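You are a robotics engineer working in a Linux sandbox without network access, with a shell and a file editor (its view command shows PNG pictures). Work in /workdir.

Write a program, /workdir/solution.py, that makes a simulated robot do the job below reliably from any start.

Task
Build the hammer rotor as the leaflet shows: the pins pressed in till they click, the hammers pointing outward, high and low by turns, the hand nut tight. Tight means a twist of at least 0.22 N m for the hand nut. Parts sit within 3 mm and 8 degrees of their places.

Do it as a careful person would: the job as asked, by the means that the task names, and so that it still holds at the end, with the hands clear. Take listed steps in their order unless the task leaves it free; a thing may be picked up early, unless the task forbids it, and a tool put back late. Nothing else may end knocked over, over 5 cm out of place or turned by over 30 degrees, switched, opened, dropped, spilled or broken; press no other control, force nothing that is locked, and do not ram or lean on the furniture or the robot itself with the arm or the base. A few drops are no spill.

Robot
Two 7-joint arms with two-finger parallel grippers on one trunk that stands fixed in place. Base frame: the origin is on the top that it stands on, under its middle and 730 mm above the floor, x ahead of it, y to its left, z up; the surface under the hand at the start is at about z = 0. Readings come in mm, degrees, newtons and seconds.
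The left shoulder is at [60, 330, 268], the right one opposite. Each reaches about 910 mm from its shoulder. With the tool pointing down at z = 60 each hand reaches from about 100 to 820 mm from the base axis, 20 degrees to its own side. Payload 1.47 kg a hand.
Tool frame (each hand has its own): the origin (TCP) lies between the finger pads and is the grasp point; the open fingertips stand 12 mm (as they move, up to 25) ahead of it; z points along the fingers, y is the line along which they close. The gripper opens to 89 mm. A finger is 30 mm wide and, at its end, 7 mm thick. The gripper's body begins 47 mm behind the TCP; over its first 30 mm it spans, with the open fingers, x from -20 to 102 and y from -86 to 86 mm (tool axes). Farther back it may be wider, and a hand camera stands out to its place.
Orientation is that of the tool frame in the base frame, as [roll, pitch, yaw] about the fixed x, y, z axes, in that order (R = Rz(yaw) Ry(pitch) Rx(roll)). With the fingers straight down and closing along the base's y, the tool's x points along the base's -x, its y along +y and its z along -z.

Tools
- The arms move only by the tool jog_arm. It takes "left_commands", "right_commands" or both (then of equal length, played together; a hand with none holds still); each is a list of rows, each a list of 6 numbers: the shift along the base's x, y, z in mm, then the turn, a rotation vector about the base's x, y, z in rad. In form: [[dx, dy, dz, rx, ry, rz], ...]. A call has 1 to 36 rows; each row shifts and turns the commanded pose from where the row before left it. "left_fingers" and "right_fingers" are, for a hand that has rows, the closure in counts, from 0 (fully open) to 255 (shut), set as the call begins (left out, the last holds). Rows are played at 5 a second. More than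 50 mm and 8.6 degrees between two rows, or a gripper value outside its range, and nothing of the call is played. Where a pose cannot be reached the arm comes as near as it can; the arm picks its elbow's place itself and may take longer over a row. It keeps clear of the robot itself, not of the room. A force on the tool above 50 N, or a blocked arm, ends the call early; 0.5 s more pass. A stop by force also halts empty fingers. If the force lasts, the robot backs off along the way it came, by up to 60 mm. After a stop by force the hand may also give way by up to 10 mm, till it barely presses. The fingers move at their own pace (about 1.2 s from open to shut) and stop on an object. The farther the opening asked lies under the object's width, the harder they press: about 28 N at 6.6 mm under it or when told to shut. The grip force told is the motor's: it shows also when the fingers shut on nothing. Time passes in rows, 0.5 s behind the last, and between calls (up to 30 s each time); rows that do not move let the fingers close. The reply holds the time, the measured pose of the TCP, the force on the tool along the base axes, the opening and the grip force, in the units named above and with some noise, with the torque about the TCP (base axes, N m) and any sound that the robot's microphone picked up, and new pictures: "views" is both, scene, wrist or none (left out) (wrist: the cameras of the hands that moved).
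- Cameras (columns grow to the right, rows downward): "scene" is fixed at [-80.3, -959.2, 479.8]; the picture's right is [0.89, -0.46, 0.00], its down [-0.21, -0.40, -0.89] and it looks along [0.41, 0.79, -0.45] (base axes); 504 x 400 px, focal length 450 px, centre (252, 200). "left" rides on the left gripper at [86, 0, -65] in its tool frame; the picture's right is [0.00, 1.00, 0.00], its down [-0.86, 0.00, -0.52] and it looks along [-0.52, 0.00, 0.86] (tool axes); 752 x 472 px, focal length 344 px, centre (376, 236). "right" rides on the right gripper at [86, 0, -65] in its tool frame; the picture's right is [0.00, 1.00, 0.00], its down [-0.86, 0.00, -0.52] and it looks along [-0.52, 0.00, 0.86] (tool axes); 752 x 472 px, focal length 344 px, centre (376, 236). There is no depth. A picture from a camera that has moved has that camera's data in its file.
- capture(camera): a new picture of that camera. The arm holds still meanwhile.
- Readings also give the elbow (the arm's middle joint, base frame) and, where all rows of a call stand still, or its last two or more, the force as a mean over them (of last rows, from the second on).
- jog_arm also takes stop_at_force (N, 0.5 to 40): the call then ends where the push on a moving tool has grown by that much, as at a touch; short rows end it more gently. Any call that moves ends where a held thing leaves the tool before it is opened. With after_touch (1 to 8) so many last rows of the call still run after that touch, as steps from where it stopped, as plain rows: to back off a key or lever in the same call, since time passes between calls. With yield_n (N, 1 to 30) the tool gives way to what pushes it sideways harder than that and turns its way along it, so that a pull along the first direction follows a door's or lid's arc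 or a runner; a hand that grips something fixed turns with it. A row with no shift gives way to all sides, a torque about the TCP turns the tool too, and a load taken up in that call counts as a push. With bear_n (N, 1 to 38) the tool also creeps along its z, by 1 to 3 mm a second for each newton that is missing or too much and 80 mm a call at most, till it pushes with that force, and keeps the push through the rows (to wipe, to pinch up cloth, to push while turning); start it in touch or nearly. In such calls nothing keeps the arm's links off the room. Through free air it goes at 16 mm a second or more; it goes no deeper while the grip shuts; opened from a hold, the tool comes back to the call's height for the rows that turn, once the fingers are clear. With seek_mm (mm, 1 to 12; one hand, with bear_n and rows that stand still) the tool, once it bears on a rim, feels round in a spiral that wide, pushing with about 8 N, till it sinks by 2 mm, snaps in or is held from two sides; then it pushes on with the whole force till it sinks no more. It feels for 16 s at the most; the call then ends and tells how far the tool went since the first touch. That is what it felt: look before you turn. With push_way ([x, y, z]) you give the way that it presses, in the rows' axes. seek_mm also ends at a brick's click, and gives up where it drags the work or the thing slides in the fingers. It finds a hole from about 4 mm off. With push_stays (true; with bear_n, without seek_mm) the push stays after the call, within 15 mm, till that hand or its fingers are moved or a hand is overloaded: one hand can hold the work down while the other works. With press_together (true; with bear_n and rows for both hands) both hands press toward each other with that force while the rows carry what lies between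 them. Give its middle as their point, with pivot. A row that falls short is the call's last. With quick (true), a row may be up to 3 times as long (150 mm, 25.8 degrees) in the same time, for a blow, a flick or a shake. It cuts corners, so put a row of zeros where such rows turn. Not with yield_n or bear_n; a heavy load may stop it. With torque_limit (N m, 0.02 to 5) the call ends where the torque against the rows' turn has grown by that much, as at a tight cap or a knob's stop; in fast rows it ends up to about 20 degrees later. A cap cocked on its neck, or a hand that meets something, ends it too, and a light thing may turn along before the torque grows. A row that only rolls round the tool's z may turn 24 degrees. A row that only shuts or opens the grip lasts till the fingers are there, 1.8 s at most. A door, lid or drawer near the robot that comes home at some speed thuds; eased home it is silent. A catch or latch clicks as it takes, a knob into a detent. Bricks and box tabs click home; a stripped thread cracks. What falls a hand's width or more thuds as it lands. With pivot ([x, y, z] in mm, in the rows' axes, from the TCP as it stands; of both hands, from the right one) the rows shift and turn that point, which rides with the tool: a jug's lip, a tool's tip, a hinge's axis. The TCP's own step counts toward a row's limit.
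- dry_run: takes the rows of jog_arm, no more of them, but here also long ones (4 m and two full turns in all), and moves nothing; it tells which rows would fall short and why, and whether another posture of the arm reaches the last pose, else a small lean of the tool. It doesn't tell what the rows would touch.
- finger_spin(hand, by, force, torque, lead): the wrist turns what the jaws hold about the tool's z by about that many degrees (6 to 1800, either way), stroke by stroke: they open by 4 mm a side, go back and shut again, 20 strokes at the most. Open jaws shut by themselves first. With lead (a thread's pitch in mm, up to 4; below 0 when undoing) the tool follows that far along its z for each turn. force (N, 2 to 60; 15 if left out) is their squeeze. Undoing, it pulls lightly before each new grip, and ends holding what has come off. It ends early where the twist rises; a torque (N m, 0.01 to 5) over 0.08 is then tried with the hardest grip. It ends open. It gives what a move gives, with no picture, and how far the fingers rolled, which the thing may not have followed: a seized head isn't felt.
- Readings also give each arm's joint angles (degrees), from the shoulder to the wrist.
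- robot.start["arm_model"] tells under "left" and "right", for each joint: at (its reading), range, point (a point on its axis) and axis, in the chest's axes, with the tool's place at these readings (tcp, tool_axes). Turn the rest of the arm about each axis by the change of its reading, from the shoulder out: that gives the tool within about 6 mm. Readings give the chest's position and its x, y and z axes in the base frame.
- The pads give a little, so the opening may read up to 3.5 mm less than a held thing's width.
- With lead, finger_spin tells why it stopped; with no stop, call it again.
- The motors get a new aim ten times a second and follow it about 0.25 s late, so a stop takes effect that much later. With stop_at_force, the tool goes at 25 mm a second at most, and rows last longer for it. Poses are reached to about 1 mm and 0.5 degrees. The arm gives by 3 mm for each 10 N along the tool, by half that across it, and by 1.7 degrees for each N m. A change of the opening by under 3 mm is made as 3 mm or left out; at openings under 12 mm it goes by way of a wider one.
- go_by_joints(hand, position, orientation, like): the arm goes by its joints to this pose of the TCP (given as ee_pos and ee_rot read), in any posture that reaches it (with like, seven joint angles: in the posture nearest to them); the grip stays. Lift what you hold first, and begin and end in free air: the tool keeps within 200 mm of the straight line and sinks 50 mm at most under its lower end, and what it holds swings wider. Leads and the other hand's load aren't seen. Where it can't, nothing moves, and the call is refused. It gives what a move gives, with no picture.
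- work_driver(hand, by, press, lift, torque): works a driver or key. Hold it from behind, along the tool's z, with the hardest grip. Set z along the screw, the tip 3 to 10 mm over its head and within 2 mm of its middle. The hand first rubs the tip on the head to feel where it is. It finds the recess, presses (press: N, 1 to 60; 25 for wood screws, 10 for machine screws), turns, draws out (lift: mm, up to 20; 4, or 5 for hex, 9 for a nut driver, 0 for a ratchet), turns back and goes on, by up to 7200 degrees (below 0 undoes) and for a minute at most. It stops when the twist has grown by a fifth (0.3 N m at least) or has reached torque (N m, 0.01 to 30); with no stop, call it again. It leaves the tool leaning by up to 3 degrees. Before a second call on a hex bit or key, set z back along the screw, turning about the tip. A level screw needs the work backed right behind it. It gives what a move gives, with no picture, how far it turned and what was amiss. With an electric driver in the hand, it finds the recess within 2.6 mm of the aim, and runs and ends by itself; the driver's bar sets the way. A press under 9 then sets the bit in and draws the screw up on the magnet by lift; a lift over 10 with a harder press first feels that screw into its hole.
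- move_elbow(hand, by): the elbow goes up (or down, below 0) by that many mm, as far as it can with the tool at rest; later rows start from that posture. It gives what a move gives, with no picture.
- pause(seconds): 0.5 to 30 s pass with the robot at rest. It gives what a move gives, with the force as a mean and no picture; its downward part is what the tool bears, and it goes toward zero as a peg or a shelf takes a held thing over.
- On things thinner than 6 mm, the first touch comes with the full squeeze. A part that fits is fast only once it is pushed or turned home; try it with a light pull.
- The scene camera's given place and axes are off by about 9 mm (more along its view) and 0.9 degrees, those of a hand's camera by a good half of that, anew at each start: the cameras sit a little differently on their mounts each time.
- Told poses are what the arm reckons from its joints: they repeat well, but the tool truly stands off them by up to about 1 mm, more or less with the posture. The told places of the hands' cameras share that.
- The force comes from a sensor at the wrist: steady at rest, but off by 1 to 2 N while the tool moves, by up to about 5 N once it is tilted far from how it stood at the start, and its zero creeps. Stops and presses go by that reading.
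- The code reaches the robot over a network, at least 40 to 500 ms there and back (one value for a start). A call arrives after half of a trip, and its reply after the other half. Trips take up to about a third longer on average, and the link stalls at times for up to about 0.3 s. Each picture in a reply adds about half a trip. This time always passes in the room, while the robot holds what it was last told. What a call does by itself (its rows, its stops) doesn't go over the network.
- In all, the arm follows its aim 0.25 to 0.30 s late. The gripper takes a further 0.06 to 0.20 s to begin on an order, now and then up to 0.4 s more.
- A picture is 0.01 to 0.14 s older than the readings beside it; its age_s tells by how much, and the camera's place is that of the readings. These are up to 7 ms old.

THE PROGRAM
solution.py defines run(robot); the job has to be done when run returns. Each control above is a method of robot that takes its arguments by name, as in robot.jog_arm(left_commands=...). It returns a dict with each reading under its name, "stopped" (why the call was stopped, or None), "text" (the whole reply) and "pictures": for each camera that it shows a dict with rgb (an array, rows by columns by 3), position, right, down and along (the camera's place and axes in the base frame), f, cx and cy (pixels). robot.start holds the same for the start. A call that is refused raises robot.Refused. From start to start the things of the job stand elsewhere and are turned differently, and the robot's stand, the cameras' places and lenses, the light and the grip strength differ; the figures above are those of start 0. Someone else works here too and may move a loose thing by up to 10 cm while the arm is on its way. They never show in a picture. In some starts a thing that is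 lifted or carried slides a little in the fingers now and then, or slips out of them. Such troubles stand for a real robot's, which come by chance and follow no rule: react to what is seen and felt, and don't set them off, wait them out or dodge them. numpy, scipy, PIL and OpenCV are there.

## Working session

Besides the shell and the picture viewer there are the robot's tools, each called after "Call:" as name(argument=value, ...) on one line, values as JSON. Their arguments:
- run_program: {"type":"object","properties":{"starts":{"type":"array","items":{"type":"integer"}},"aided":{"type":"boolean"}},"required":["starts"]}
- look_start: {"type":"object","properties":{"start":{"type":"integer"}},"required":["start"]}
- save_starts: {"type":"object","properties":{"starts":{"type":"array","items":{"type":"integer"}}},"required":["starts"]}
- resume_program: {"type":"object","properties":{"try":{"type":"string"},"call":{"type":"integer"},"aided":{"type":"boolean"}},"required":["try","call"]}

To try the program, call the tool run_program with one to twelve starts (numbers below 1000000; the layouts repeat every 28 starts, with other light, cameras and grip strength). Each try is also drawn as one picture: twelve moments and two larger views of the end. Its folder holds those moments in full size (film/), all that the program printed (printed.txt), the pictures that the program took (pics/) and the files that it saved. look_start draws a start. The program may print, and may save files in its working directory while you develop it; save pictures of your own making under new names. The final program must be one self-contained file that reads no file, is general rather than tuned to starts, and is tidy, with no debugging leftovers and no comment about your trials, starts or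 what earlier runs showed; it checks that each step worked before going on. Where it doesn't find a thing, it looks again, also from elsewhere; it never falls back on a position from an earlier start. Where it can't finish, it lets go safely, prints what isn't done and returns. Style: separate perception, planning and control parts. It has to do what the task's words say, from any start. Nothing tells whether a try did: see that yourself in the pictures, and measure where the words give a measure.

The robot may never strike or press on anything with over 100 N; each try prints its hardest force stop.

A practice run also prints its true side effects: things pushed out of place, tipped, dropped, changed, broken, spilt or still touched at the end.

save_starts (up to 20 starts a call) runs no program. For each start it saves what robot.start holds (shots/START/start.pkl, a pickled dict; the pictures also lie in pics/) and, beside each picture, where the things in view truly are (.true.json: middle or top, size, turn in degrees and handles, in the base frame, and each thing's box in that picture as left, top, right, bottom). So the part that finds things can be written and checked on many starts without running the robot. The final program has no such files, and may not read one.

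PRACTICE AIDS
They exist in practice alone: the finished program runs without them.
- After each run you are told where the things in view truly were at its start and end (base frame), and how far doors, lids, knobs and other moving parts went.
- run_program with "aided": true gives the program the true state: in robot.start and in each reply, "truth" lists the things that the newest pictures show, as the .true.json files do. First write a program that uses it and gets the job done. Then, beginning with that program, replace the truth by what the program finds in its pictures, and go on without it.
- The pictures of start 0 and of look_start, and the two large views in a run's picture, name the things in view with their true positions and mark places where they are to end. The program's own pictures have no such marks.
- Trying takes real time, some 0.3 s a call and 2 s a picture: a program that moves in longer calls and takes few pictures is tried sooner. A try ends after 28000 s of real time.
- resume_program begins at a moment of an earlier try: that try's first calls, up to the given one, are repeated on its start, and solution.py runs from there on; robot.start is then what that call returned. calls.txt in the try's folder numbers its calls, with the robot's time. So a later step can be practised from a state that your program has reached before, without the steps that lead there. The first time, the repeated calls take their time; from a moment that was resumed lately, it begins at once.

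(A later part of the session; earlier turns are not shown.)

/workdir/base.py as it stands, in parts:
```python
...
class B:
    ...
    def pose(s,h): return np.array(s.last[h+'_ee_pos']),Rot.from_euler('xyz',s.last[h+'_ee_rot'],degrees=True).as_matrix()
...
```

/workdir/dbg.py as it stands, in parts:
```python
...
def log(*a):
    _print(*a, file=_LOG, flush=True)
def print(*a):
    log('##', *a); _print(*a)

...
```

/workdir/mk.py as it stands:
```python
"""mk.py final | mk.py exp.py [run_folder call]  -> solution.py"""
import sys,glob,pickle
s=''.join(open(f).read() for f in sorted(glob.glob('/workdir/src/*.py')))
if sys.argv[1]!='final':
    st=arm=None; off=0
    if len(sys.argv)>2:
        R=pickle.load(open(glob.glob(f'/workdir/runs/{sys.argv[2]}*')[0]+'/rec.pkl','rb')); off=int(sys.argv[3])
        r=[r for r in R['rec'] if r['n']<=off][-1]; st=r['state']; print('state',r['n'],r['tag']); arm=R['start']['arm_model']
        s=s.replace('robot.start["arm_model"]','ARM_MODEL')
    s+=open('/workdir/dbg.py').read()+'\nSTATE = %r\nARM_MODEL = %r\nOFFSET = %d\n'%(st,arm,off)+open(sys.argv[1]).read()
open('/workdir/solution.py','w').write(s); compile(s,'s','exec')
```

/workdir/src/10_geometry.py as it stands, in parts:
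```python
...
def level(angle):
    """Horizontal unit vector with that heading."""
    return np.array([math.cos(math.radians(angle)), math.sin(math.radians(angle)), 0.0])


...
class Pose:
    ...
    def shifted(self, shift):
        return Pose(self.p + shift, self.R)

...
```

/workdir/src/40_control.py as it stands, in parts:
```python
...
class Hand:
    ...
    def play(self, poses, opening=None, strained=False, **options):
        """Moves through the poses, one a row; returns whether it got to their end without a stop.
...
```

```bash
cd /workdir && for s in 121 131; do ./lg 021_start$s | sed -n '/holding pin 1/,/done pin 1/p' | grep -v "views: wrist" | grep -E "stop_at|bear|#|snap" | cut -c1-300 | head -30; echo; done
```

```text
  # load [0. 0. 0.] [0. 0. 0.] q0.51 n101 TRUE-est [  82.9  325.  -114.3] y-90.0 T0
  # track rotor [0.2 0.5 0. ] [0.  0.  0.9] q0.64 n264 TRUE-est [ 0.4 -0.5  0. ] y-114.0 T0
96 t214 {right 20 stop_at_force: 6} [367.0 -88.8 89.3] [179.9 0.1 52.6] F [0.4 0.0 -0.9] T [0.0 0.07 0.0] w 9.5 21.4 ez562  | 
97 t216 {right 9 stop_at_force: 7} [367.6 -88.6 76.7] [179.6 0.0 52.5] F [1.5 0.4 -2.4] T [0.08 -0.05 0.0] w 9.5 21.8 ez560 STOP | stopped in row 8 (right hand): asked force
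  # lowered True [0.9 1.2 1.7] entry 10.0
98 t219 {right 10 stop_at_force: 14} [368.6 -88.6 76.5] [180.0 -0.2 52.4] F [0.4 -0.1 0.1] T [-0.01 0.0 0.01] w 9.5 22.5 ez560 STOP | stopped in row 8 (right hand): asked force
  # track rotor [ 0.  -0.2  0. ] [ 0.   0.  -0.7] q0.70 n236 TRUE-est [ 0.4 -0.3  0. ] y-114.0 T0
  # seated pin 1 [ 0.1 -0.   0.7] [0.3 1.4 0. ] q0.62 n82
104 t230 {right 30 stop_at_force: 22} [368.8 -88.8 103.9] [179.8 -0.5 52.4] F [0.5 -0.2 0.5] T [-0.01 0.04 0.0] w 0.0 16.0 ez563 STOP | stopped in row 19 (right hand): asked force
105 t234 {right 22 stop_at_force: 32} [370.6 -87.9 103.4] [179.6 -0.3 52.4] F [-0.3 -0.1 1.0] T [-0.04 0.05 -0.01] w 0.0 17.3 ez563 STOP | stopped in row 14 (right hand): asked force
106 t239 {right 21 stop_at_force: 39} [371.7 -87.4 103.2] [179.7 -0.6 52.3] F [0.4 -0.2 0.3] T [-0.05 0.05 -0.01] w 0.0 18.1 ez563 STOP | stopped in row 18 (right hand): asked force
114 t257 {left 30 stop_at_force: 22} [368.1 -92.1 102.3] [179.7 0.1 54.8] F [-0.2 0.2 1.3] T [-0.08 0.04 0.0] w 0.0 16.7 ez498 STOP | stopped in row 21 (left hand): asked force
115 t261 {left 20 stop_at_force: 32} [368.0 -93.8 102.2] [179.6 0.1 54.8] F [-1.2 1.3 1.8] T [-0.01 0.0 0.0] w 0.0 16.3 ez496 STOP | stopped in row 15 (left hand): asked force
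116 t265 {left 20 stop_at_force: 39} [368.2 -94.7 102.2] [179.8 0.5 54.8] F [-0.9 0.4 1.5] T [-0.07 0.05 0.0] w 0.0 15.9 ez496 STOP | stopped in row 18 (left hand): asked force
## pin 1: it does not click home
  # track rotor [-0.2 -0.   0. ] [ 0.   0.  -1.3] q0.61 n1169 TRUE-est [ 0.6 -0.2  0. ] y-114.0 T0
  # find_rotor [-0.2  0.1  0. ] [ 0.   0.  -1.2] q0.63 n1059
  # parts hamme 260,-359,19 q0.68; hamme 258,-415,19 q0.62; hamme 255,-471,19 q0.59; hamme 253,-527,19 q0.58; hand  483,-553,16 q0.79; long  320,227,23 q0.86; long  514,166,23 q0.79; long  512,240,23 q0.80; long  447,8,9 T90 q0.64; pin 450,178,43 q0.55; pin 450,234,43 q0.55; pin 450,122,43 q0.49; ro
  # fixtures [(board [365.0 150.0 0.0] 0) (sockets [365.0 150.0 0.0] 0) (board [347.0 -447.0 0.0] -2) (rails [347.0 -447.0 0.0] -2) (pedestal [347.0 -447.0 0.0] -2) (leaflet [564.0 -204.0 0.0] 5)]
181 t380 {right 31 stop_at_force: 22} [369.0 -89.2 102.1] [-180.0 -0.1 -0.1] F [0.0 -0.2 0.1] T [0.04 0.04 0.0] w 0.0 17.9 ez563 STOP | stopped in row 21 (right hand): asked force
182 t384 {right 20 stop_at_force: 32} [368.5 -89.3 101.7] [180.0 -0.4 -0.2] F [-0.4 0.4 0.5] T [-0.02 -0.01 0.0] w 0.0 17.8 ez563 STOP | stopped in row 14 (right hand): asked force
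183 t388 {right 20 stop_at_force: 39} [368.7 -89.6 100.6] [-179.8 -0.3 -0.4] F [-0.7 0.7 0.7] T [-0.04 -0.05 0.0] w 0.0 18.0 ez563 STOP | heard: snap stopped in row 17 (right hand): asked force

  # load [0. 0. 0.] [0. 0. 0.] q0.44 n102 TRUE-est [ -22.9  394.4 -115. ] y-90.0 T0
  # track rotor [-0.2  0.4  0. ] [0.  0.  0.3] q0.71 n274 TRUE-est [0.3 0.5 0. ] y-107.0 T0
98 t200 {left 20 stop_at_force: 6} [423.0 -60.7 90.5] [-179.9 0.1 52.6] F [0.4 -0.1 -0.6] T [0.04 0.05 0.0] w 10.0 27.4 ez510  | 
99 t201 {left 9 stop_at_force: 7} [423.0 -60.0 83.5] [-179.8 0.1 52.6] F [-0.3 0.2 -0.5] T [0.04 0.03 0.01] w 10.0 27.8 ez508 STOP | stopped in row 6 (left hand): asked force
100 t203 {left 6 stop_at_force: 11} [422.9 -60.4 77.7] [-179.5 0.0 52.6] F [-0.4 0.5 -0.8] T [0.02 0.02 0.01] w 10.0 28.1 ez506 STOP | stopped in row 6 (left hand): asked force
  # lowered True [ 0.7 -0.2  2.2] entry 10.0
101 t205 {left 10 stop_at_force: 14} [422.7 -60.6 77.5] [-179.8 -0.2 53.1] F [-1.4 1.5 0.7] T [0.13 0.11 0.02] w 10.0 27.8 ez506 STOP | stopped in row 8 (left hand): asked force
  # track rotor [0.2 0.3 0. ] [ 0.   0.  -0.2] q0.71 n247 TRUE-est [0.1 0.2 0. ] y-107.0 T0
  # seated pin 1 [-0.3 -0.4  1.9] [ 0.4 -0.8 -0. ] q0.49 n84
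107 t217 {left 30 stop_at_force: 22} [424.5 -62.9 103.9] [179.7 0.1 52.9] F [-0.4 0.7 2.0] T [0.07 0.1 0.01] w 0.0 22.3 ez515 STOP | stopped in row 21 (left hand): asked force
108 t221 {left 22 stop_at_force: 32} [425.8 -63.0 103.6] [179.6 0.1 52.8] F [0.3 0.1 0.5] T [-0.01 0.05 0.0] w 0.0 22.2 ez515 STOP | stopped in row 17 (left hand): asked force
109 t226 {left 22 stop_at_force: 39} [426.1 -63.9 103.3] [179.7 0.2 52.6] F [0.1 0.1 0.8] T [0.06 0.05 0.0] w 0.0 22.2 ez515 STOP | stopped in row 22 (left hand): asked force
117 t242 {right 30 stop_at_force: 22} [422.3 -58.7 103.1] [-179.8 0.2 -55.0] F [-0.2 -0.3 1.3] T [0.0 0.02 0.01] w 0.0 22.1 ez552 STOP | stopped in row 20 (right hand): asked force
118 t246 {right 21 stop_at_force: 32} [422.4 -59.1 102.8] [-179.7 -0.2 -55.1] F [0.1 -0.4 0.8] T [0.02 -0.02 0.01] w 0.0 22.2 ez551 STOP | stopped in row 15 (right hand): asked force
119 t250 {right 21 stop_at_force: 39} [423.1 -56.6 102.1] [-179.5 0.0 -55.2] F [-1.0 -0.9 1.4] T [0.0 0.0 0.0] w 0.0 22.4 ez551 STOP | stopped in row 18 (right hand): asked force
## pin 1: it does not click home
  # track rotor [ 0.2 -0.6  0. ] [ 0.  0. -1.] q0.57 n1193 TRUE-est [-0.1  0.8  0. ] y-107.0 T0
  # find_rotor [ 0.2 -0.6  0. ] [ 0.  0. -1.] q0.57 n1193
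  # parts hamme 232,-329,19 q0.65; hamme 234,-441,19 q0.64; hamme 233,-385,19 q0.62; hamme 231,-273,19 q0.59; hand  426,-450,16 q0.78; long  439,287,23 q0.77; long  490,215,10 T90 q0.66; long  460,103,10 T90 q0.65; long  451,396,10 T90 q0.61; pin 400,333,43 q0.45; pin 400,221,43 q0.44; pin 401,277,4
  # fixtures [(board [315.0 250.0 0.0] 0) (sockets [315.0 250.0 0.0] 0) (board [322.0 -355.0 0.0] 1) (rails [322.0 -355.0 0.0] 1) (pedestal [322.0 -355.0 0.0] 1) (leaflet [533.0 -59.0 0.0] -1)]
184 t351 {left 31 stop_at_force: 22} [424.5 -61.9 101.6] [179.8 -0.1 0.1] F [0.1 0.3 0.6] T [0.05 0.02 0.01] w 0.0 22.9 ez520 STOP | stopped in row 23 (left hand): asked force
185 t355 {left 20 stop_at_force: 32} [424.2 -63.8 101.4] [179.6 -0.5 0.1] F [0.0 0.6 0.9] T [0.02 0.05 0.01] w 0.0 22.8 ez520 STOP | heard: snap stopped in row 17 (left hand): asked force
```

```bash
cd /workdir && cat > pins.py <<'E'
import sys,glob,re
for d in sorted(glob.glob(f'runs/{sys.argv[1]}*')):
    out=[];cur=None
    for l in open(d+'/log.txt'):
        if 'holding pin' in l: cur=[]
        elif cur is not None and ('done pin' in l or 'mark' in l): out.append(' '.join(cur)); cur=None
        elif cur is not None:
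            m=re.search(r"'(stop_at_force|bear_n)': (\d+).*?\} \[[^,]+, [^,]+, ([\d.]+)\].*? F \[([^\]]+)\]",l)
            if m and m[2]!='6': cur.append('%s%s:%s%s'%(m[1][0]*(m[1][0]=='b'),m[2],m[3],'*' if 'snap' in l else ''))
    print(d[-3:],' | '.join(out))
E
python3 pins.py 021; python3 pins.py 020
```

```text
114 7:82.6 11:82.5 b8:74.3* | 7:77.2 11:75.7 14:72.1* | 7:76.3 14:73.0* | 7:76.0 14:72.4*
115 7:81.7 11:74.4 14:72.0* | 7:76.3 14:73.0* | 7:77.9 11:74.9 14:72.8* | 7:82.6 11:76.3 14:76.3 22:105.1 32:104.7 39:104.3 22:100.7*
116 7:78.0 14:73.8* | 7:76.9 11:73.2* | 7:77.4 14:73.2* | 7:76.7 14:73.1*
117 7:76.7 14:73.1* | 7:82.3 11:72.4* | 7:76.9 11:76.0 14:72.2* | 7:84.6 11:84.6 b8:76.3 14:71.6*
118 7:81.8 11:76.5 14:74.8 22:102.4 32:102.1 39:102.0 22:101.9 32:101.5* | 7:82.9 11:82.7 b8:75.1 14:72.1* | 7:77.9 11:75.5 14:73.0* | 7:83.1 11:72.4*
119 7:82.3 11:72.9* | 7:77.3 11:75.0 14:74.5 22:102.2 32:102.0 39:101.6 22:101.9* | 7:76.9 14:72.8* | 7:83.6 11:76.2 14:76.0 22:103.3 32:103.0 39:99.9*
120 7:77.3 14:73.2* | 7:81.5 11:75.2 14:71.2* | 7:77.8 11:76.9 14:72.7* | 7:82.1 11:75.6 14:67.2*
121 7:76.7 14:76.5 22:103.9 32:103.4 39:103.2 22:102.3 32:102.2 39:102.2 | 7:82.4 11:73.0* | 7:82.1 11:76.6 14:75.7 22:104.3 32:104.1 39:103.8 22:102.0 32:101.7* | 7:76.7 11:75.8 14:68.3 22:103.8 32:103.9 39:103.8 22:103.1 32:102.5 39:100.6*
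122 7:78.1 11:73.3* | 7:75.1 14:72.0* | 7:78.6 11:74.8* | 7:83.1 11:78.2 14:77.7 22:105.6 32:105.7 39:105.3 22:105.0 32:105.2 39:105.1
123 7:77.5 14:73.9* | 7:76.8 11:74.2 14:72.3* | 7:77.2 14:72.9* | 7:76.5 14:72.2*
131 7:83.5 11:77.7 14:77.5 22:103.9 32:103.6 39:103.3 22:103.1 32:102.8 39:102.1 | 7:75.9 14:72.7* | 7:77.8 14:73.2* | 7:82.4 11:76.3 14:76.1 22:103.9 32:103.9 39:103.9 22:104.2 32:101.7*
137 7:76.8 14:73.0* | 7:82.7 11:77.3 14:72.9* | 7:76.1 14:72.5* | 7:77.5 14:76.7 22:103.9 32:103.6 39:100.4*
rt0 
rt1 
t25 
t58 
t59  | 4:42.1 | 
rt6 7:82.4 11:72.5* | 7:84.3 11:84.1 b8:74.8 14:71.0* | 7:83.6 11:83.5 b8:75.6 14:71.9* | 7:77.0 11:74.6 b8:39.3 14:39.3
t60  |  | 
t66 
t67 
t71 
t80  |  | 
t82 7:83.2 11:77.6 14:77.1 22:104.1 32:104.1 39:104.0 22:103.9 32:100.6* | 7:83.0 11:83.3 b8:76.0 14:72.4* | 7:82.2 11:76.9 14:72.4* | 7:82.4 11:73.4*
```

```bash
cd /workdir
./lg 021_start114 | sed -n '/holding upper spacer 1/,/mark.*recover/p' | grep -E "^ +#|stop_at|f[0-9]" | cut -c1-230 | head -32; echo;  ./lg 021_start131 | sed -n '/holding upper spacer 2/,/mark.*recover/p' | grep -E "^ +#|views" | cut -c1-130 | head -22
```

```text
  # load [0. 0. 0.] [0. 0. 0.] q0.65 n66 TRUE-est [ 0.2 -0.1 -0.4] y-78.0 T0
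  # track rotor [0.2 0.8 0. ] [0.  0.  0.1] q0.43 n804 TRUE-est [-0.3 -0.4  0. ] y84.0 T0
331 t741 {left 9 stop_at_force: 6} [410.5 -82.4 107.8] [-179.8 0.0 78.8] F [0.0 -0.1 -0.4] T [0.01 0.02 0.0] w 20.0 27.9 ez500  | 
332 t744 {left 13 stop_at_force: 7} [411.0 -82.4 82.9] [-179.8 0.0 78.8] F [-0.1 -0.2 0.6] T [0.0 -0.01 -0.01] w 20.0 28.0 ez491 STOP | stopped in row 13 (left hand): asked force
  # lowered True [ 0.3 -0.5 -0.2] entry 20.0
333 t745 {left 1 f169} [411.0 -82.3 82.8] [-179.8 0.0 78.8] F [-0.1 -0.2 0.0] T [0.02 0.0 -0.01] w 30.0 0.0 ez491  | 
  # track rotor [0.  0.3 0. ] [ 0.   0.  -0.1] q0.45 n751 TRUE-est [-0.3 -0.8  0. ] y84.0 T0
  # seated upper spacer 1 [-0.2 -0.4  1.5] [-0.4  7.2 -0.1] q0.69 n58
  # seated hammer 2 [-16.5  19.   -1.2] [-6.1 -0.8 84.5] q0.72 n66
  # seated hammer 4 [-1.3 -0.2 -1.4] [-0.1  7.7  3. ] q0.67 n104
  # seated hammer 1 [-1.1 -0.2 -2.5] [-0.3 12.2  0.3] q0.64 n86
  # seated hammer 3 [ 0.5  0.5 -2.1] [-0.7  8.8  0.1] q0.65 n77

575 t1130 {right 1 views: wrist} [370.7 -86.3 160.6] [179.9 -0.2 146.1] F [0.4 -0.4 0.0] T [0.07 0.04 0.03] w 20.0 27.9 ez566  | 
  # load [0. 0. 0.] [0. 0. 0.] q0.68 n81 TRUE-est [-0.6  0.2  0.2] y-10.0 T180
  # track rotor [ 0.6 -1.2  0. ] [ 0.   0.  -0.3] q0.52 n718 TRUE-est [-0.9  1.   0. ] y-108.0 T0
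  # lowered True [ 0.3 -0.   0. ] entry 40.0
581 t1142 {right 1 views: wrist} [372.0 -87.5 139.9] [179.9 -0.2 146.1] F [0.5 -0.6 0.0] T [0.11 0.08 0.02] w 30.0 0.1 ez564  | 
  # track rotor [0.4 0.3 0. ] [ 0.   0.  -0.7] q0.52 n716 TRUE-est [-1.2  0.8  0. ] y-108.0 T0
  # seated upper spacer 2 [-0.1  0.3  1.5] [ 1.4 -0.1  0. ] q0.60 n75
  # seated hammer 2 [ 0.1  1.  -2.2] [ 1.8  7.2 -0.9] q0.75 n105
  # seated hammer 4 [-1.5 -5.3 -2.8] [  0.    4.3 -10.9] q0.81 n45
  # seated hammer 1 [-0.8  1.3 -2.1] [-0.1  8.4 -0.4] q0.75 n125
  # seated hammer 3 [-0.3  1.  -1.5] [0.9 8.5 1.2] q0.73 n92
```

```bash
cd /workdir && for s in 118 ; do ./lg 021_start$s | sed -n '/done hand nut/,/mark.*recover/p' | cut -c1-250 | tail -12; echo; done; ./lg 021_start117 | sed -n '/done hand nut/,/mark.*recover/p' | cut -c1-250 | tail -7;  ./lg 021_start115 | sed -n '/done hand nut/,/mark.*recover/p' | cut -c1-200 | tail -42 | head -30
```

```text
428 t1019 {left 8} [394.5 207.1 131.6] [179.9 0.1 -39.9] F [0.3 -0.5 0.0] T [0.06 0.05 -0.01] w 49.2 0.3 ez565  | 
429 t1021 {left 1 f255} [394.4 207.0 131.7] [179.9 0.1 -40.1] F [0.3 -0.4 0.1] T [0.06 0.05 -0.01] w 39.9 21.9 ez564  | 
430 t1024 {left 7 torque_limit: 0.11} [393.1 207.4 131.2] [179.8 -0.3 179.6] F [-3.5 -0.6 3.8] T [0.01 0.04 0.04] w 39.9 21.7 ez564  | 
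431 t1026 {left 1 f112} [393.1 207.4 131.1] [179.8 -0.3 179.4] F [0.2 -0.1 -0.1] T [0.0 0.03 0.0] w 50.2 0.0 ez564  | 
432 t1028 {left 8} [395.2 207.3 130.0] [-180.0 0.4 -39.8] F [0.3 -0.3 -0.1] T [0.04 0.05 0.0] w 50.2 0.1 ez565  | 
433 t1030 {left 1 f255} [394.8 206.8 130.0] [-180.0 0.4 -40.1] F [0.3 -0.4 0.3] T [0.03 0.07 -0.01] w 39.6 21.8 ez565  | 
434 t1032 {left 7 torque_limit: 0.11} [392.8 207.4 129.5] [-180.0 -0.3 179.4] F [-4.9 -0.7 0.4] T [-0.06 0.14 0.03] w 39.6 22.1 ez564  | 
435 t1034 {left 1 f112} [392.8 207.5 129.5] [-179.9 -0.3 179.2] F [0.2 -0.3 0.0] T [0.04 0.04 0.0] w 49.5 0.0 ez564  | 
436 t1037 {left 8} [396.6 207.1 130.4] [179.9 0.5 -39.6] F [0.2 -0.3 0.1] T [0.03 0.04 -0.01] w 49.5 0.0 ez565  | 
437 t1038 {left 1 f255} [396.0 206.0 130.8] [179.7 0.5 -39.5] F [-1.9 -3.8 0.8] T [0.0 0.05 -0.02] w 38.9 21.4 ez565  | 
## tightening the hand nut: the robot refused a move: row 1 steps farther than a row can; nothing moved
== mark 437 recover wall1734

466 t948 {right 1 f255} [338.7 -296.2 130.9] [-179.9 0.0 -12.5] F [1.9 -2.0 0.0] T [-0.11 0.04 -0.01] w 40.0 23.1 ez547  | 
467 t950 {right 7 torque_limit: 0.11} [333.9 -296.8 130.3] [179.9 -0.1 -152.9] F [-5.9 -0.4 3.0] T [-0.28 0.13 0.03] w 40.0 22.8 ez534  | 
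468 t952 {right 1 f112} [333.8 -296.7 130.3] [179.9 -0.1 -152.9] F [0.7 0.5 0.0] T [-0.09 0.11 -0.01] w 49.9 0.0 ez534  | 
469 t954 {right 8} [340.0 -294.8 130.1] [-179.9 0.2 -13.1] F [0.8 0.7 -0.1] T [-0.1 0.13 -0.01] w 49.9 0.1 ez548  | 
470 t955 {right 1 f255} [339.5 -296.2 130.2] [180.0 0.2 -13.2] F [-0.3 -3.5 1.0] T [-0.13 0.12 -0.02] w 38.7 23.0 ez548  | 
## tightening the hand nut: the robot refused a move: row 1 steps farther than a row can; nothing moved
== mark 470 recover wall1598
490 t1080 {right 8} [359.0 -87.6 123.8] [179.8 0.1 19.2] F [-0.4 0.6 0.7] T [-0.06 -0.05 -0.02] w 49.6 0.1 ez565  | 
491 t1082 {right 1 f255} [359.0 -87.8 123.8] [179.8 0.1 19.0] F [-0.2 0.6 1.1] T [-0.07 -0.02 -0.01] w 39.7 24.8 ez565  | 
492 t1084 {right 7 torque_limit: 0.11} [358.6 -88.2 123.6] [179.9 -0.1 -120.9] F [-0.6 1.0 0.8] T [-0.08 -0.04 -0.03] w 39.7 24.0 ez564  | 
493 t1085 {right 1 f112} [358.6 -88.2 123.5] [179.9 -0.1 -120.9] F [-0.2 0.8 0.7] T [-0.08 -0.03 -0.02] w 49.6 0.0 ez564  | 
494 t1088 {right 8} [359.0 -87.7 123.9] [180.0 0.0 19.0] F [-0.3 0.7 0.8] T [-0.07 -0.05 -0.02] w 49.6 0.1 ez565  | 
495 t1090 {right 1 f255} [359.1 -87.7 123.8] [180.0 0.0 18.9] F [0.0 0.6 1.1] T [-0.07 0.0 0.0] w 39.7 23.9 ez565  | 
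496 t1092 {right 7 torque_limit: 0.11} [358.4 -88.4 123.1] [180.0 -0.1 -121.3] F [-2.0 -1.4 1.4] T [-0.06 -0.07 0.01] w 39.7 23.8 ez564  | 
497 t1094 {right 1 f112} [358.7 -88.0 123.2] [-179.9 -0.1 -121.1] F [-0.3 0.5 0.8] T [-0.05 -0.03 -0.01] w 49.9 0.0 ez564  | 
498 t1096 {right 8} [359.4 -88.2 122.8] [179.9 0.0 19.2] F [-0.3 0.4 1.1] T [-0.04 -0.03 -0.03] w 49.9 0.1 ez564  | 
499 t1098 {right 1 f255} [359.2 -87.8 122.8] [-180.0 0.0 19.1] F [-0.6 0.9 0.9] T [-0.07 -0.06 -0.02] w 38.7 24.9 ez564  | 
500 t1101 {right 7 torque_limit: 0.11} [358.5 -88.3 122.5] [-179.8 -0.1 -121.4] F [-2.0 -1.7 1.6] T [-0.02 -0.04 0.0] w 38.7 25.4 ez564  | 
501 t1102 {right 1 f112} [359.0 -88.3 122.9] [-179.8 -0.1 -120.9] F [0.0 0.5 0.9] T [-0.03 0.0 -0.02] w 49.9 0.1 ez564  | 
502 t1105 {right 8} [358.8 -88.0 122.5] [179.9 0.0 19.2] F [-0.4 0.6 0.8] T [-0.04 -0.06 -0.01] w 49.9 0.1 ez564  | 
503 t1107 {right 1 f255} [358.9 -87.8 122.6] [179.9 0.0 19.2] F [-0.4 0.8 0.9] T [-0.05 -0.03 0.0] w 39.7 25.2 ez564  | 
504 t1108 {right 7 torque_limit: 0.11} [359.3 -88.1 122.1] [179.9 0.0 -29.5] F [1.0 0.4 0.8] T [-0.01 -0.02 -0.38] w 38.7 24.8 ez565 STOP | stopped in row 4 (right hand): the torque grew by the amount
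505 t1109 {right 1 f112} [358.8 -88.0 121.9] [-180.0 0.0 -29.0] F [-0.2 0.5 0.9] T [-0.04 -0.02 -0.03] w 49.9 0.0 ez565  | 
506 t1111 {right 4} [359.1 -88.1 122.9] [179.9 0.0 19.4] F [-0.5 0.6 1.0] T [-0.06 -0.08 -0.02] w 49.9 0.1 ez565  | 
507 t1113 {right 1 f255} [358.6 -87.6 123.0] [179.9 0.0 19.3] F [-0.5 0.6 1.1] T [-0.03 -0.04 -0.02] w 40.0 23.9 ez565  | 
508 t1115 {right 4} [358.8 -87.5 123.0] [179.8 0.0 16.9] F [-0.2 -0.1 3.3] T [-0.02 -0.01 0.37] w 40.0 24.1 ez565  | 
509 t1116 {right 4} [359.3 -87.0 122.8] [179.7 -0.2 13.8] F [-1.1 1.2 5.1] T [-0.11 -0.03 0.35] w 40.0 23.8 ez565  | 
510 t1118 {right 4} [359.1 -87.1 122.6] [-180.0 0.0 10.5] F [-0.6 -0.5 3.5] T [-0.1 -0.06 0.22] w 40.0 24.1 ez565  | 
511 t1119 {right 1 f112} [359.1 -87.5 121.2] [180.0 0.0 9.9] F [-0.4 0.8 0.8] T [-0.09 -0.05 -0.02] w 49.9 0.1 ez565  | 
512 t1120 {right 2} [358.7 -87.7 156.5] [180.0 -0.1 9.9] F [-0.4 0.8 1.1] T [-0.07 -0.06 -0.02] w 49.9 0.1 ez564  | 
514 t1125 {right 20 f255} [293.7 -65.3 243.7] [179.9 0.1 160.2] F [-0.6 0.9 0.7] T [-0.1 -0.08 -0.03] w 0.0 19.6 ez557  | 
515 t1126 {right 1 views: wrist} [293.9 -65.3 243.7] [179.9 0.1 160.2] F [-0.5 0.9 0.5] T [-0.09 -0.07 -0.04] w 0.0 19.4 ez557  | 
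517 t1130 {right 16 f255} [412.3 -44.0 243.3] [-179.9 0.1 39.9] F [-0.6 0.7 0.6] T [-0.08 -0.09 -0.01] w 0.0 19.4 ez563  | 
518 t1131 {right 1 views: wrist} [412.2 -43.9 243.5] [-179.9 0.1 40.0] F [-0.4 0.8 0.8] T [-0.1 -0.06 -0.01] w 0.0 19.3 ez563  | 
520 t1136 {right 16 f255} [371.9 -156.6 243.5] [-180.0 -0.2 -80.1] F [-0.3 0.8 0.7] T [-0.09 -0.03 -0.02] w 0.0 19.4 ez557  | 
521 t1137 {right 1 views: wrist} [372.1 -156.6 243.6] [-180.0 -0.2 -80.0] F [-0.4 0.7 0.6] T [-0.07 -0.05 -0.02] w 0.0 19.4 ez557  | 
  # track rotor [-0.1  0.5  0. ] [ 0.   0.  -2.4] q0.65 n1961 TRUE-est [-0.9  1.5  0. ] y40.0 T0
```

```bash
cd /workdir && ./lg 021_start137 | sed -n '/done upper spacer 4/,/mark.*recover/p' | cut -c1-420 | head -14; ./lg 021_start137 | tail -8 | cut -c1-200
```

```text
== mark 413 done upper spacer 4 wall1383
414 dry_run {left 7} left hand would fall short: row 4 5 6 7 (row 4: the arm would meet the other arm; short by 19.0 mm and 1.0 degrees; no clear posture reaches the last pose from here; it does with the tool turned by [-11.0 10.0 0.0] degrees about the base axes)
415 t996 {left 10} [525.1 23.8 369.5] [180.0 0.0 -22.6] F [-0.2 -0.3 0.4] T [0.07 -0.04 0.0] w 29.6 0.0 ez529  | 
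416 t1000 go_by_joints {hand: left} [250.9 600.2 370.0] [180.0 -0.1 54.9] F [0.0 0.0 0.1] T [0.0 -0.01 -0.01] w 29.6 0.1 ez552  | 
417 dry_run {left 10} left hand would fall short: row 7 8 9 10 (row 7: the arm would meet the other arm; short by 52.0 mm and 3.0 degrees; no clear posture reaches the last pose from here; it does with the tool turned by [-11.0 10.0 0.0] degrees about the base axes)
418 dry_run {left 10} left hand would fall short: row 7 8 9 10 (row 7: the arm would meet the other arm; short by 60.0 mm and 1.0 degrees; no clear posture reaches the last pose from here; it does with the tool turned by [-9.0 12.0 0.0] degrees about the base axes)
419 dry_run {left 10} left hand would fall short: row 7 8 9 10 (row 7: the arm would meet the other arm; short by 75.0 mm and 14.0 degrees; no clear posture reaches the last pose from here; it does with the tool turned by [-14.0 6.0 0.0] degrees about the base axes)
420 dry_run {left 10} left hand would fall short: row 7 8 9 10 (row 7: the arm would meet the other arm; short by 40.0 mm and 4.0 degrees; no clear posture reaches the last pose from here; it does with the tool turned by [-14.0 6.0 0.0] degrees about the base axes)
421 dry_run {left 14} left hand would fall short: row 11 12 13 14 (row 11: the arm would meet the other arm; short by 51.0 mm and 14.0 degrees; no clear posture reaches the last pose from here; it does with the tool turned by [-14.0 6.0 0.0] degrees about the base axes)
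422 dry_run {left 10} left hand would fall short: row 7 8 9 10 (row 7: the arm would meet the other arm; short by 52.0 mm and 0.0 degrees; no clear posture reaches the last pose from here; it does with the tool turned by [6.0 14.0 0.0] degrees about the base axes)
423 dry_run {left 10} left hand would fall short: row 7 8 9 10 (row 7: the arm would meet the other arm; short by 40.0 mm and 6.0 degrees; no clear posture reaches the last pose from here; it does with the tool turned by [-11.0 11.0 0.0] degrees about the base axes)
424 dry_run {left 15} left hand would fall short: row 12 13 14 15 (row 12: the arm would meet the other arm; short by 65.0 mm and 20.0 degrees; no clear posture reaches the last pose from here; it does with the tool turned by [0.0 15.0 0.0] degrees about the base axes)
425 dry_run {left 10} left hand would fall short: row 7 8 9 10 (row 7: the arm would meet the other arm; short by 48.0 mm and 6.0 degrees; no clear posture reaches the last pose from here; it does with the tool turned by [-11.0 11.0 0.0] degrees about the base axes)
426 dry_run {left 10} left hand would fall short: row 7 8 9 10 (row 7: the arm would meet the other arm; short by 31.0 mm and 1.0 degrees; no clear posture reaches the last pose from here; it does with the tool turned by [4.0 14.0 -3.0] degrees about the base axes)
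544 dry_run {left 19} left hand would fall short: row 1 2 3 4 5 6 7 8 9 10 11 12 13 14 15 16 17 18 19 (row 1: the arm would meet the other arm; short by 63.0 mm and 0.0 degrees; another posture of the
545 dry_run {left 20} left hand would fall short: row 1 2 3 4 5 6 7 8 9 10 11 12 13 14 15 16 17 18 19 20 (row 1: the arm would meet the other arm; short by 24.0 mm and 0.0 degrees; another posture of 
546 t1156 {left 13 stop_at_force: 4} [187.4 -282.7 30.4] [179.9 30.0 72.3] F [0.2 0.0 -0.4] T [-0.04 0.02 -0.03] w 19.2 27.8 ez466 STOP | stopped in row 8 (left hand): asked force
547 t1158 {left 1 f170} [188.0 -281.8 30.3] [179.9 30.0 72.3] F [0.3 0.2 -0.5] T [-0.06 0.04 -0.03] w 29.3 0.0 ez466  | 
548 t1159 {left 3} [194.0 -262.7 65.2] [179.8 30.0 72.3] F [-0.2 -0.1 -0.5] T [-0.05 -0.01 -0.01] w 29.3 0.1 ez491  | 
550 t1166 {left 26} [248.4 601.6 368.0] [-179.9 0.0 55.1] F [0.4 -0.3 0.0] T [0.03 0.06 -0.01] w 29.3 0.0 ez489  | 
== mark 550 end wall1777
maxrss 209
```

```bash
cd /workdir && ./lg 021_start119 | grep -B7 -E "^##" | grep -v "views: wrist" | cut -c1-260 | head -44
```

```text
95 t207 {left 10 f255} [430.3 -269.8 169.7] [179.9 -0.2 -5.0] F [0.1 0.2 0.3] T [-0.02 0.01 0.02] w 0.0 22.9 ez363  | 
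98 t212 {left 11 f255} [368.4 -287.4 169.1] [179.9 -0.1 75.1] F [0.0 0.1 0.1] T [-0.02 0.0 0.01] w 0.0 23.5 ez400  | 
  # calibrate 5 None [0. 0. 0.] [0.13 0.2 0.09 0.14 0.1]
  # find_hub [ 295.81 -103.06    0.  ]
## first look: the left camera does not see the hub well
--
268 t610 {left 31 stop_at_force: 22} [337.9 -128.4 103.3] [-179.9 -0.5 -50.9] F [-0.7 0.2 1.2] T [0.04 -0.11 0.02] w 0.0 23.3 ez513 STOP | stopped in row 22 (left hand): asked force
269 t615 {left 21 stop_at_force: 32} [338.5 -129.4 103.0] [179.9 -0.5 -50.8] F [-0.7 -0.1 1.2] T [0.09 -0.08 0.02] w 0.0 22.1 ez513 STOP | stopped in row 17 (left hand): asked force
270 t620 {left 21 stop_at_force: 39} [338.4 -129.9 99.9] [-179.7 -0.9 -50.9] F [-4.1 6.8 37.4] T [0.38 -0.01 0.05] w 0.0 21.9 ez512  | heard: snap
271 t622 {left 2} [334.5 -119.7 118.9] [179.8 1.0 -51.0] F [-0.7 -0.2 -0.4] T [0.05 -0.11 0.01] w 0.0 22.5 ez520  | 
== mark 271 done pin 4 wall807
273 t629 {left 21} [248.3 600.1 369.0] [-180.0 0.0 55.0] F [-0.6 -0.4 0.0] T [0.06 -0.1 0.02] w 0.0 22.6 ez544  | 
275 t635 {right 22 f153} [132.0 159.1 146.3] [-179.9 -0.2 69.2] F [-0.6 0.0 0.3] T [0.0 -0.1 -0.01] w 36.0 0.2 ez542  | right hand out of reach approached as far as the arm can: row 20 (row 20: the arm would meet the other arm; short by 6.0 mm and 1.0 degrees)
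## lower spacer 2: the right arm did not arrive: it fell short
--
  # plan lower spacer 3 left [348. 252.  23.] T0 direct lean0 [ 0.    0.   23.18] cost0.0
  # track long spacer [0.3 0.1 0. ] [ 0. -0.  0.] q0.91 n81 TRUE-est [-0.7  0.1  0. ] y88.0 T0
385 t874 {left 18 stop_at_force: 6} [347.4 252.6 45.8] [-179.9 0.0 21.8] F [-0.5 -0.4 0.2] T [0.07 -0.1 0.02] w 36.0 0.1 ez564  | 
386 t876 {left 1 f255} [347.4 252.6 45.9] [180.0 0.0 21.7] F [-0.6 -0.3 0.6] T [0.06 -0.1 0.02] w 0.0 22.3 ez564  | 
387 t878 {left 1 f152} [347.4 252.6 45.9] [180.0 0.0 21.7] F [-0.6 -0.3 0.3] T [0.05 -0.1 0.02] w 36.0 0.1 ez564  | 
388 t880 {left 3} [347.1 252.1 116.3] [-179.9 -0.1 21.5] F [-0.7 -0.3 0.2] T [0.05 -0.09 0.01] w 36.0 0.1 ez555  | 
## lower spacer 3: the fingers closed to 0 mm instead of 20 mm
--
  # track long spacer [ 1.2 -0.7  0. ] [0. 0. 0.] q0.92 n82 TRUE-est [-1.   0.8  0. ] y165.0 T0
552 t1266 {left 18 stop_at_force: 6} [542.7 310.5 37.3] [-180.0 -0.2 -7.6] F [-0.1 -0.4 0.3] T [0.07 -0.04 0.02] w 36.0 0.1 ez503  | 
553 t1268 {left 1 f255} [542.6 310.6 37.3] [-180.0 -0.2 -7.6] F [-0.2 -0.3 0.3] T [0.05 -0.05 0.02] w 19.5 28.1 ez503  | 
554 t1269 {left 4} [542.7 310.3 67.5] [-180.0 -0.2 -7.6] F [-0.3 -0.5 0.1] T [0.09 -0.06 0.01] w 19.5 27.8 ez516  | 
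== mark 554 holding upper spacer 4 wall1639
555 dry_run {left 7} left hand would fall short: row 7 (row 7: joint 1 at its end (1 is at the shoulder); short by 22.0 mm and 0.0 degrees; another posture of the arm reaches the last pose)
## upper spacer 4: the hand cannot bring it to its seat
--
  # track rotor [ 0.1 -0.   0. ] [ 0.   0.  -1.2] q0.66 n2023 TRUE-est [-0.4 -0.1  0. ] y-31.0 T0
  # find_rotor [ 0.1 -0.   0. ] [ 0.   0.  -1.2] q0.66 n2023
  # seated hammer 2 [-0.   0.7 -0.2] [-1.6  5.2  0.6] q0.63 n184
  # seated hammer 4 [-0.8  0.8 -0.6] [0.1 1.8 0.9] q0.80 n170
  # seated hammer 1 [ 0.   0.5 -0.7] [0.4 2.5 0.1] q0.65 n204
  # seated hammer 3 [ 0.2  0.4 -0.4] [ 1.3  3.8 -0.2] q0.73 n197
  # seated hand nut [-0.2  0.4 -0.8] [0.9 1.  0.2] q0.71 n229
## The hand nut withstood 0.34 N m.
== mark 797 done tightening the hand nut wall2702
## built
```

```bash
cd /workdir && ./lg 021_start131 | grep -B7 -E "^## hammer" | grep -v "views: wrist" | cut -c1-290 | head -20; ./lg 021_start119 | grep -E "# (calib|find_hub)" | cut -c1-200;  ./lg 021_start120 | grep -B5 -E "^## lower" | cut -c1-260
```

```text
378 t782 {right 6} [338.2 -77.5 137.7] [179.9 13.0 162.2] F [0.0 0.2 -0.1] T [-0.01 -0.02 0.02] w 31.6 0.1 ez279  | 
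  # track rotor [-0.2 -0.2  0. ] [ 0.  0. -0.] q0.63 n416 TRUE-est [-0.4  0.5  0. ] y-108.0 T0
  # seated hammer 2 [ 0.1  0.1 -1. ] [-0.   9.1 -0.6] q0.75 n102
  # seated hammer 2 [ 0.1  0.1 -1. ] [-0.   9.1 -0.6] q0.75 n102
== mark 379 done hammer 2 wall1189
381 t787 {right 10} [337.7 -77.2 370.1] [179.9 13.0 162.2] F [-0.1 0.2 0.0] T [-0.02 -0.02 0.01] w 31.6 0.1 ez404  | 
## hammer 4: the robot refused a move: it found no way there; nothing moved
--
475 t946 {right 14 f146} [246.5 -440.3 108.8] [-179.8 12.9 3.3] F [0.5 -0.7 -0.1] T [0.11 0.06 0.0] w 37.6 0.0 ez540  | 
  # plan hammer 3 right [ 235. -441.   19.] T0 direct lean13 [ 8.21  0.   20.63] cost11.5
  # track hammer [-0.2  0.5  0. ] [-0.  -0.   0.1] q0.57 n112 TRUE-est [-0.4  0.   0. ] y3.0 T0
477 t952 {right 18 stop_at_force: 6} [230.2 -440.2 40.9] [-179.8 12.9 3.3] F [0.4 -0.8 -0.3] T [0.13 0.05 0.0] w 37.6 0.1 ez558  | 
478 t953 {right 1 f255} [229.9 -440.1 40.7] [-179.8 12.9 3.3] F [0.4 -0.7 -0.2] T [0.14 0.05 0.0] w 22.0 28.5 ez558  | 
479 t954 {right 4} [230.4 -440.1 70.9] [-179.8 12.8 3.3] F [0.4 -0.6 -0.3] T [0.1 0.05 -0.01] w 0.0 13.1 ez546 STOP | stopped in row 4 (right hand): the held thing left the tool; the commanded pose is now the measured one
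## hammer 3: the hammer did not come up in the fingers
  # find_hub [ 409.53 -316.06    0.  ]
  # calibrate 5 None [0. 0. 0.] [0.11 0.17 0.09 0.16 0.1]
  # find_hub None
  # calibrate 5 None [0. 0. 0.] [0.12 0.2 0.1 0.16 0.1]
  # find_hub None
  # calibrate 5 None [0. 0. 0.] [0.13 0.2 0.09 0.14 0.1]
  # find_hub [ 295.81 -103.06    0.  ]
  # find_hub [ 299.83 -103.63    0.  ]
  # calibrate 5 [1.3 0.3 0. ] [0.  0.  0.3] [ -0.12  -0.37 -10.5 ] [0.75 0.66 0.79 0.71 0.74]
  # calibrate 5 [-0.4  0.8  0. ] [0. 0. 0.] [ 4.39 -0.87  1.95] [0.73 0.66 0.8 0.77 0.67]
  # lowered False [-0.2  0.6 52.9] entry 58.0
190 t379 {right 11 stop_at_force: 12} [395.6 -159.9 150.3] [-179.8 0.0 -38.7] F [0.1 0.1 -0.5] T [-0.01 0.01 0.0] w 18.7 22.7 ez559  | 
192 t380 {right 2} [395.4 -160.0 149.9] [-179.9 0.0 -38.7] F [0.0 0.0 -0.5] T [0.0 -0.01 0.0] w 18.7 22.6 ez559  | 
193 t381 {right 1 views: wrist} [395.5 -160.0 150.0] [-179.9 0.0 -38.7] F [-0.1 0.0 -0.6] T [0.0 -0.02 0.0] w 18.7 22.2 ez559  | 
  # load [0. 0. 0.] [0. 0. 0.] q0.24 n65 TRUE-est [-0.4  0.9  2.1] y66.0 T33
## lower spacer 4: it does not lie in the fingers as it did
--
294 t557 {left 18 stop_at_force: 6} [514.6 194.8 45.3] [-179.7 0.2 -46.3] F [0.3 0.0 -0.6] T [0.0 0.05 -0.02] w 36.0 0.0 ez377  | 
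295 t559 {left 1 f255} [514.6 194.8 45.3] [-179.7 0.2 -46.3] F [0.4 0.0 -0.6] T [0.0 0.07 -0.02] w 19.6 22.5 ez377  | 
296 t560 {left 4} [514.1 194.8 75.9] [-179.7 0.2 -46.3] F [0.3 0.3 -0.6] T [-0.04 0.03 -0.02] w 19.6 22.5 ez390  | 
== mark 296 holding lower spacer 3 wall747
297 dry_run {left 6} left hand would fall short: row 5 6 (row 5: joint 1 at its end (1 is at the shoulder); short by 20.0 mm and 4.0 degrees; another posture of the arm reaches the last pose)
## lower spacer 3: the hand cannot bring it to its seat
```

```bash
cd /workdir && ./lg 021_start120 | grep -B22 -E "^## lower spacer 4" | cut -c1-330 | head -19; for s in runs/021_*; do grep -h -E "# (load|lowered)|seek_mm" $s/log.txt | grep -B1 seek_mm | grep -v '^--' | sed -E 's/.*\| //; s/.*TRUE-est//' | cut -c1-170 | paste - - ; done
```

```text
  # seated lower spacer 2 [0.  0.6 0.4] [0.1 0.3 0. ] q0.70 n53
== mark 177 done lower spacer 2 wall479
179 t358 {right 14 f153} [110.4 19.8 97.6] [-179.9 0.1 21.9] F [0.2 0.1 -0.3] T [-0.03 0.02 0.0] w 35.3 0.1 ez544  | 
  # plan lower spacer 4 right [111.  20.   5.] T0 direct lean0 [ 0.    0.   22.18] cost0.0
180 t358 {right 1 views: wrist} [110.8 19.6 97.5] [-179.8 0.0 21.9] F [0.2 0.3 -0.2] T [-0.05 0.03 0.0] w 35.3 0.1 ez544  | 
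  # track short spacer [-0.4  0.2  0. ] [-0.  -0.   4.2] q0.76 n65 TRUE-est [-0.8  0.  -0. ] y132.0 T0
181 t363 {right 18 stop_at_force: 6} [111.2 19.9 27.1] [179.9 0.3 25.7] F [-0.1 0.5 0.5] T [-0.07 -0.01 0.0] w 35.3 0.1 ez548  | 
182 t364 {right 1 f255} [111.1 20.0 27.1] [179.9 0.3 26.2] F [0.0 0.4 0.3] T [-0.06 0.0 0.0] w 19.3 23.3 ez547  | 
183 t366 {right 4} [111.4 20.2 57.1] [180.0 0.2 26.1] F [-0.1 0.1 -0.2] T [-0.02 -0.01 0.01] w 19.3 23.2 ez556  | 
== mark 183 holding lower spacer 4 wall493
185 t369 {right 13} [395.9 -160.5 149.0] [179.9 -0.2 -39.8] F [-0.2 0.1 -0.2] T [-0.01 -0.01 0.01] w 19.3 22.8 ez560  | 
186 t370 {right 1 views: wrist} [395.6 -160.3 149.0] [179.9 -0.2 -39.8] F [-0.1 0.1 -0.1] T [-0.02 -0.01 0.01] w 19.3 23.1 ez560  | 
  # load [0. 0. 0.] [0. 0. 0.] q0.64 n65 TRUE-est [-0.5  0.3  0.1] y67.0 T0
  # track rotor [-0.1 -0.6  0. ] [0. 0. 1.] q0.52 n385 TRUE-est [-0.2 -0.1  0. ] y-58.0 T0
187 t373 {right 9 stop_at_force: 6} [395.4 -159.8 107.9] [-179.7 -0.1 -38.7] F [0.3 0.2 -0.3] T [-0.04 0.05 0.0] w 19.3 22.5 ez563  | 
188 t374 {right 29 stop_at_force: 7} [395.4 -160.1 103.1] [-179.7 -0.1 -38.7] F [0.0 0.0 -0.4] T [0.0 0.01 0.01] w 19.3 23.2 ez563 STOP | stopped in row 5 (right hand): asked force
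189 t376 {right 27 stop_at_force: 11} [395.9 -159.4 98.0] [-179.4 -0.4 -38.6] F [-0.7 0.2 -0.4] T [-0.03 -0.1 0.02] w 18.7 22.7 ez563 STOP | stopped in row 6 (right hand): asked force
  # lowered False [-0.2  0.6 52.9] entry 58.0
190 t379 {right 11 stop_at_force: 12} [395.6 -159.9 150.3] [-179.8 0.0 -38.7] F [0.1 0.1 -0.5] T [-0.01 0.01 0.0] w 18.7 22.7 ez559  | 
 [  37.8  254.3 -114.6] y-90.0 T0	the right tool went since the first touch: [-0.8, -1.5, -4.0] heard: snap stopped in row 2 (right hand): it sank and bears again, or is held from two sides; the commanded
 [ -43.6   39.9 -115.5] y2.0 T1	the right tool went since the first touch: [-2.6, 1.0, -8.5] stopped in row 2 (right hand): it sank and bears again, or is held from two sides; the commanded pose is now 
 [  92.1  307.7 -114.4] y-90.0 T0	the left tool went since the first touch: [-0.9, -0.3, -7.1] stopped in row 2 (left hand): it sank and bears again, or is held from two sides; the commanded pose is now t
 [ 0.4 -0.8  0.3] y176.0 T0	the left tool went since the first touch: [-4.0, -2.4, -2.0]
```

```bash
cd /workdir && cat > lows.py <<'E'
import sys,glob,re
tot=0
for d in sorted(glob.glob(f'runs/{sys.argv[1]}*')):
    cur=None
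    for l in open(d+'/log.txt'):
        if 'holding' in l: cur=[]; lab=re.search(r'holding (.*) cpu',l)[1]; e=''
        elif cur is not None:
            m=re.search(r"'(stop_at_force|bear_n)': (\d+).*?\} \[[^,]+, [^,]+, ([\d.]+)\].*? F \[([^\]]+)\]",l)
            if '# load' in l: cur=[]; e=l.split('TRUE-est')[-1].strip()
            if '# track rotor' in l: e+=' R'+l.split('TRUE-est')[-1].strip()[:16]
            if m and m[2]!='6': cur.append('%s%s:%s%s'%(m[1][0]*(m[1][0]=='b'),m[2],m[3],'' if 'STOP' in l else '-'))
            if '# lowered' in l and 'pin' not in lab:
                tot+=1
                if len(cur)>1 or 'False' in l: print(d[-3:],lab,' '.join(cur),l.strip()[10:],e)
print(tot)
E
python3 lows.py 021
```

```text
115 upper spacer 3 7:100.3 11:83.0 True [ 0.5 -0.3  0. ] entry 20.0 [-0.5 -0.4 -0.2] y-76.0 T0 R[-1.1 -1.9  0. ]
116 upper spacer 4 7:111.5 11:73.6 True [ 0.6  0.  -0.1] entry 40.0 [-0.6  0.   0.3] y-69.0 T179 R[ 0.5 -1.3  0. ]
116 upper spacer 3 7:100.4 11:83.3 True [ 1.1  0.2 -0.1] entry 20.0 [ 0.4  0.4 -0.4] y41.0 T0 R[ 0.4 -0.5  0. ]
117 lower spacer 4 7:100.4 11:44.3 True [ 0.4  0.4 -0.6] entry 58.0 [0.  0.4 0. ] y-74.0 T0 R[-0.2  0.2  0. ]
117 upper spacer 3 7:99.9 11:81.8 True [ 0.9 -0.1 -0.7] entry 20.0 [ 0.3 -0.   0.1] y-178.0 T0 R[-0.6  0.5  0. ]
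118 upper spacer 2 7:111.8 11:111.5 b8:71.6- True [-3. -3. -2.] entry 40.0 [ 0.4 -0.8  0.3] y176.0 T0 R[ 0.4 -0.7  0. ]
118 upper spacer 3 7:100.2 11:81.7 True [ 1.2 -0.9 -0.7] entry 20.0 [0.3 0.8 0.3] y-53.0 T0 R[-0.  -0.5  0. ]
120 lower spacer 2 7:101.0 11:44.6 True [-0.4 -0.1 -0.7] entry 58.0 [0.9 0.2 0.3] y-56.0 T0 R[-0.4 -0.5  0. ]
120 lower spacer 4 7:103.1 11:98.0 False [-0.2  0.6 52.9] entry 58.0 [-0.5  0.3  0.1] y67.0 T0 R[-0.2 -0.1  0. ]
120 lower spacer 4 7:100.4 11:44.0 True [-0.3  0.4 -1.1] entry 58.0 [-0.6  0.3 -0.6] y-35.0 T0 R[-0.4 -0.7  0. ]
120 upper spacer 4 7:111.5 11:73.6 True [-0.   0.4 -0.2] entry 40.0 [ 0.1 -0.1  0.1] y102.0 T180 R[-0.2 -0.7  0. ]
123 upper spacer 3 7:100.6 11:81.9 True [ 0.7  1.1 -0.7] entry 20.0 [ 0.4  0.4 -0.4] y139.0 T1 R[ 0.4 -0.5  0. ]
131 upper spacer 2 7:111.9 11:73.8 True [ 0.3 -0.   0. ] entry 40.0 [-0.6  0.2  0.2] y-10.0 T180 R[-0.9  1.   0. ]
151
```

```bash
cd /workdir && cat > e22.py <<'E'
def main(job):
    hand=job.hands[1]; hand.parked=False
    base=hand.aim
    log('start',hand.pose.p)
    # static map of lateral force against offset
    for dx,dy in ((0,0),(1,0),(0,1),(-1,0),(0,-1),(0,0)):
        hand.play([base.shifted([dx,dy,0])]*4,strained=True)
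    for k in range(3):
        a=hand.aim
        poses=[a.shifted(min(1.2,0.15*i,0.3*(24-i))*level(45*i)) for i in range(25)]
        hand.play(poses,strained=True,bear_n=11,push_way=[0,0,-1])
        if hand.heard_click: break
E
python3 mk.py e22.py 021_start122 146
```

```text
state 142 view
```

Call:
resume_program(try="021_start122", call=146, aided=true)

```text
start 122: the program ran to its end; ended at 351 s after 9 calls; force stops 0; side effects: rotor pin0 is still touched; picture: runs/022_start122/film.png
truly, at the start (base frame, mm): rotor hub middle [378.0, -123.0, 53.0], turned -67.0 degrees; short spacer middle [217.0, 185.0, 13.0], turned 19.0 degrees; mill hammer middle [219.0, -397.0, 19.0], turned 10.0 degrees; long spacer middle [330.0, 231.0, 23.0], turned -120.0 degrees; long spacer middle [495.0, 74.0, 23.0], turned -11.0 degrees; mill hammer middle [229.0, -452.0, 19.0], turned 7.0 degrees; short spacer middle [291.0, 47.0, 13.0], turned 37.0 degrees; short spacer middle [209.0, 68.0, 10.0], turned 130.0 degrees; mill hammer middle [239.0, -507.0, 19.0], turned 9.0 degrees; long spacer middle [412.0, 247.0, 23.0], turned -164.0 degrees; long spacer middle [407.0, 185.0, 23.0], turned 67.0 degrees; mill hammer middle [249.0, -563.0, 19.0], turned 12.0 degrees; short spacer middle [277.0, 228.0, 13.0], turned 16.0 degrees; rotor disc middle [340.0, -399.0, 20.0], turned 111.0 degrees; rotor washer middle [355.0, -529.0, 17.0], turned -80.0 degrees; hammer pin middle [450.0, 234.0, 43.0], turned -90.0 degrees
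truly, at the end (base frame, mm): rotor hub middle [378.0, -123.0, 53.0], turned -67.0 degrees; short spacer middle [217.0, 185.0, 13.0], turned 19.0 degrees; mill hammer middle [219.0, -397.0, 19.0], turned 10.0 degrees; long spacer middle [330.0, 231.0, 23.0], turned -120.0 degrees; long spacer middle [495.0, 74.0, 23.0], turned -11.0 degrees; mill hammer middle [229.0, -452.0, 19.0], turned 7.0 degrees; short spacer middle [291.0, 47.0, 13.0], turned 37.0 degrees; short spacer middle [209.0, 68.0, 10.0], turned 131.0 degrees; mill hammer middle [239.0, -507.0, 19.0], turned 9.0 degrees; long spacer middle [412.0, 247.0, 23.0], turned -164.0 degrees; long spacer middle [407.0, 185.0, 23.0], turned 67.0 degrees; mill hammer middle [249.0, -563.0, 19.0], turned 12.0 degrees; short spacer middle [277.0, 228.0, 13.0], turned 16.0 degrees; rotor disc middle [340.0, -399.0, 20.0], turned 111.0 degrees; rotor washer middle [355.0, -529.0, 17.0], turned -80.0 degrees; hammer pin middle [396.0, -163.0, 45.0], turned -128.0 degrees
```

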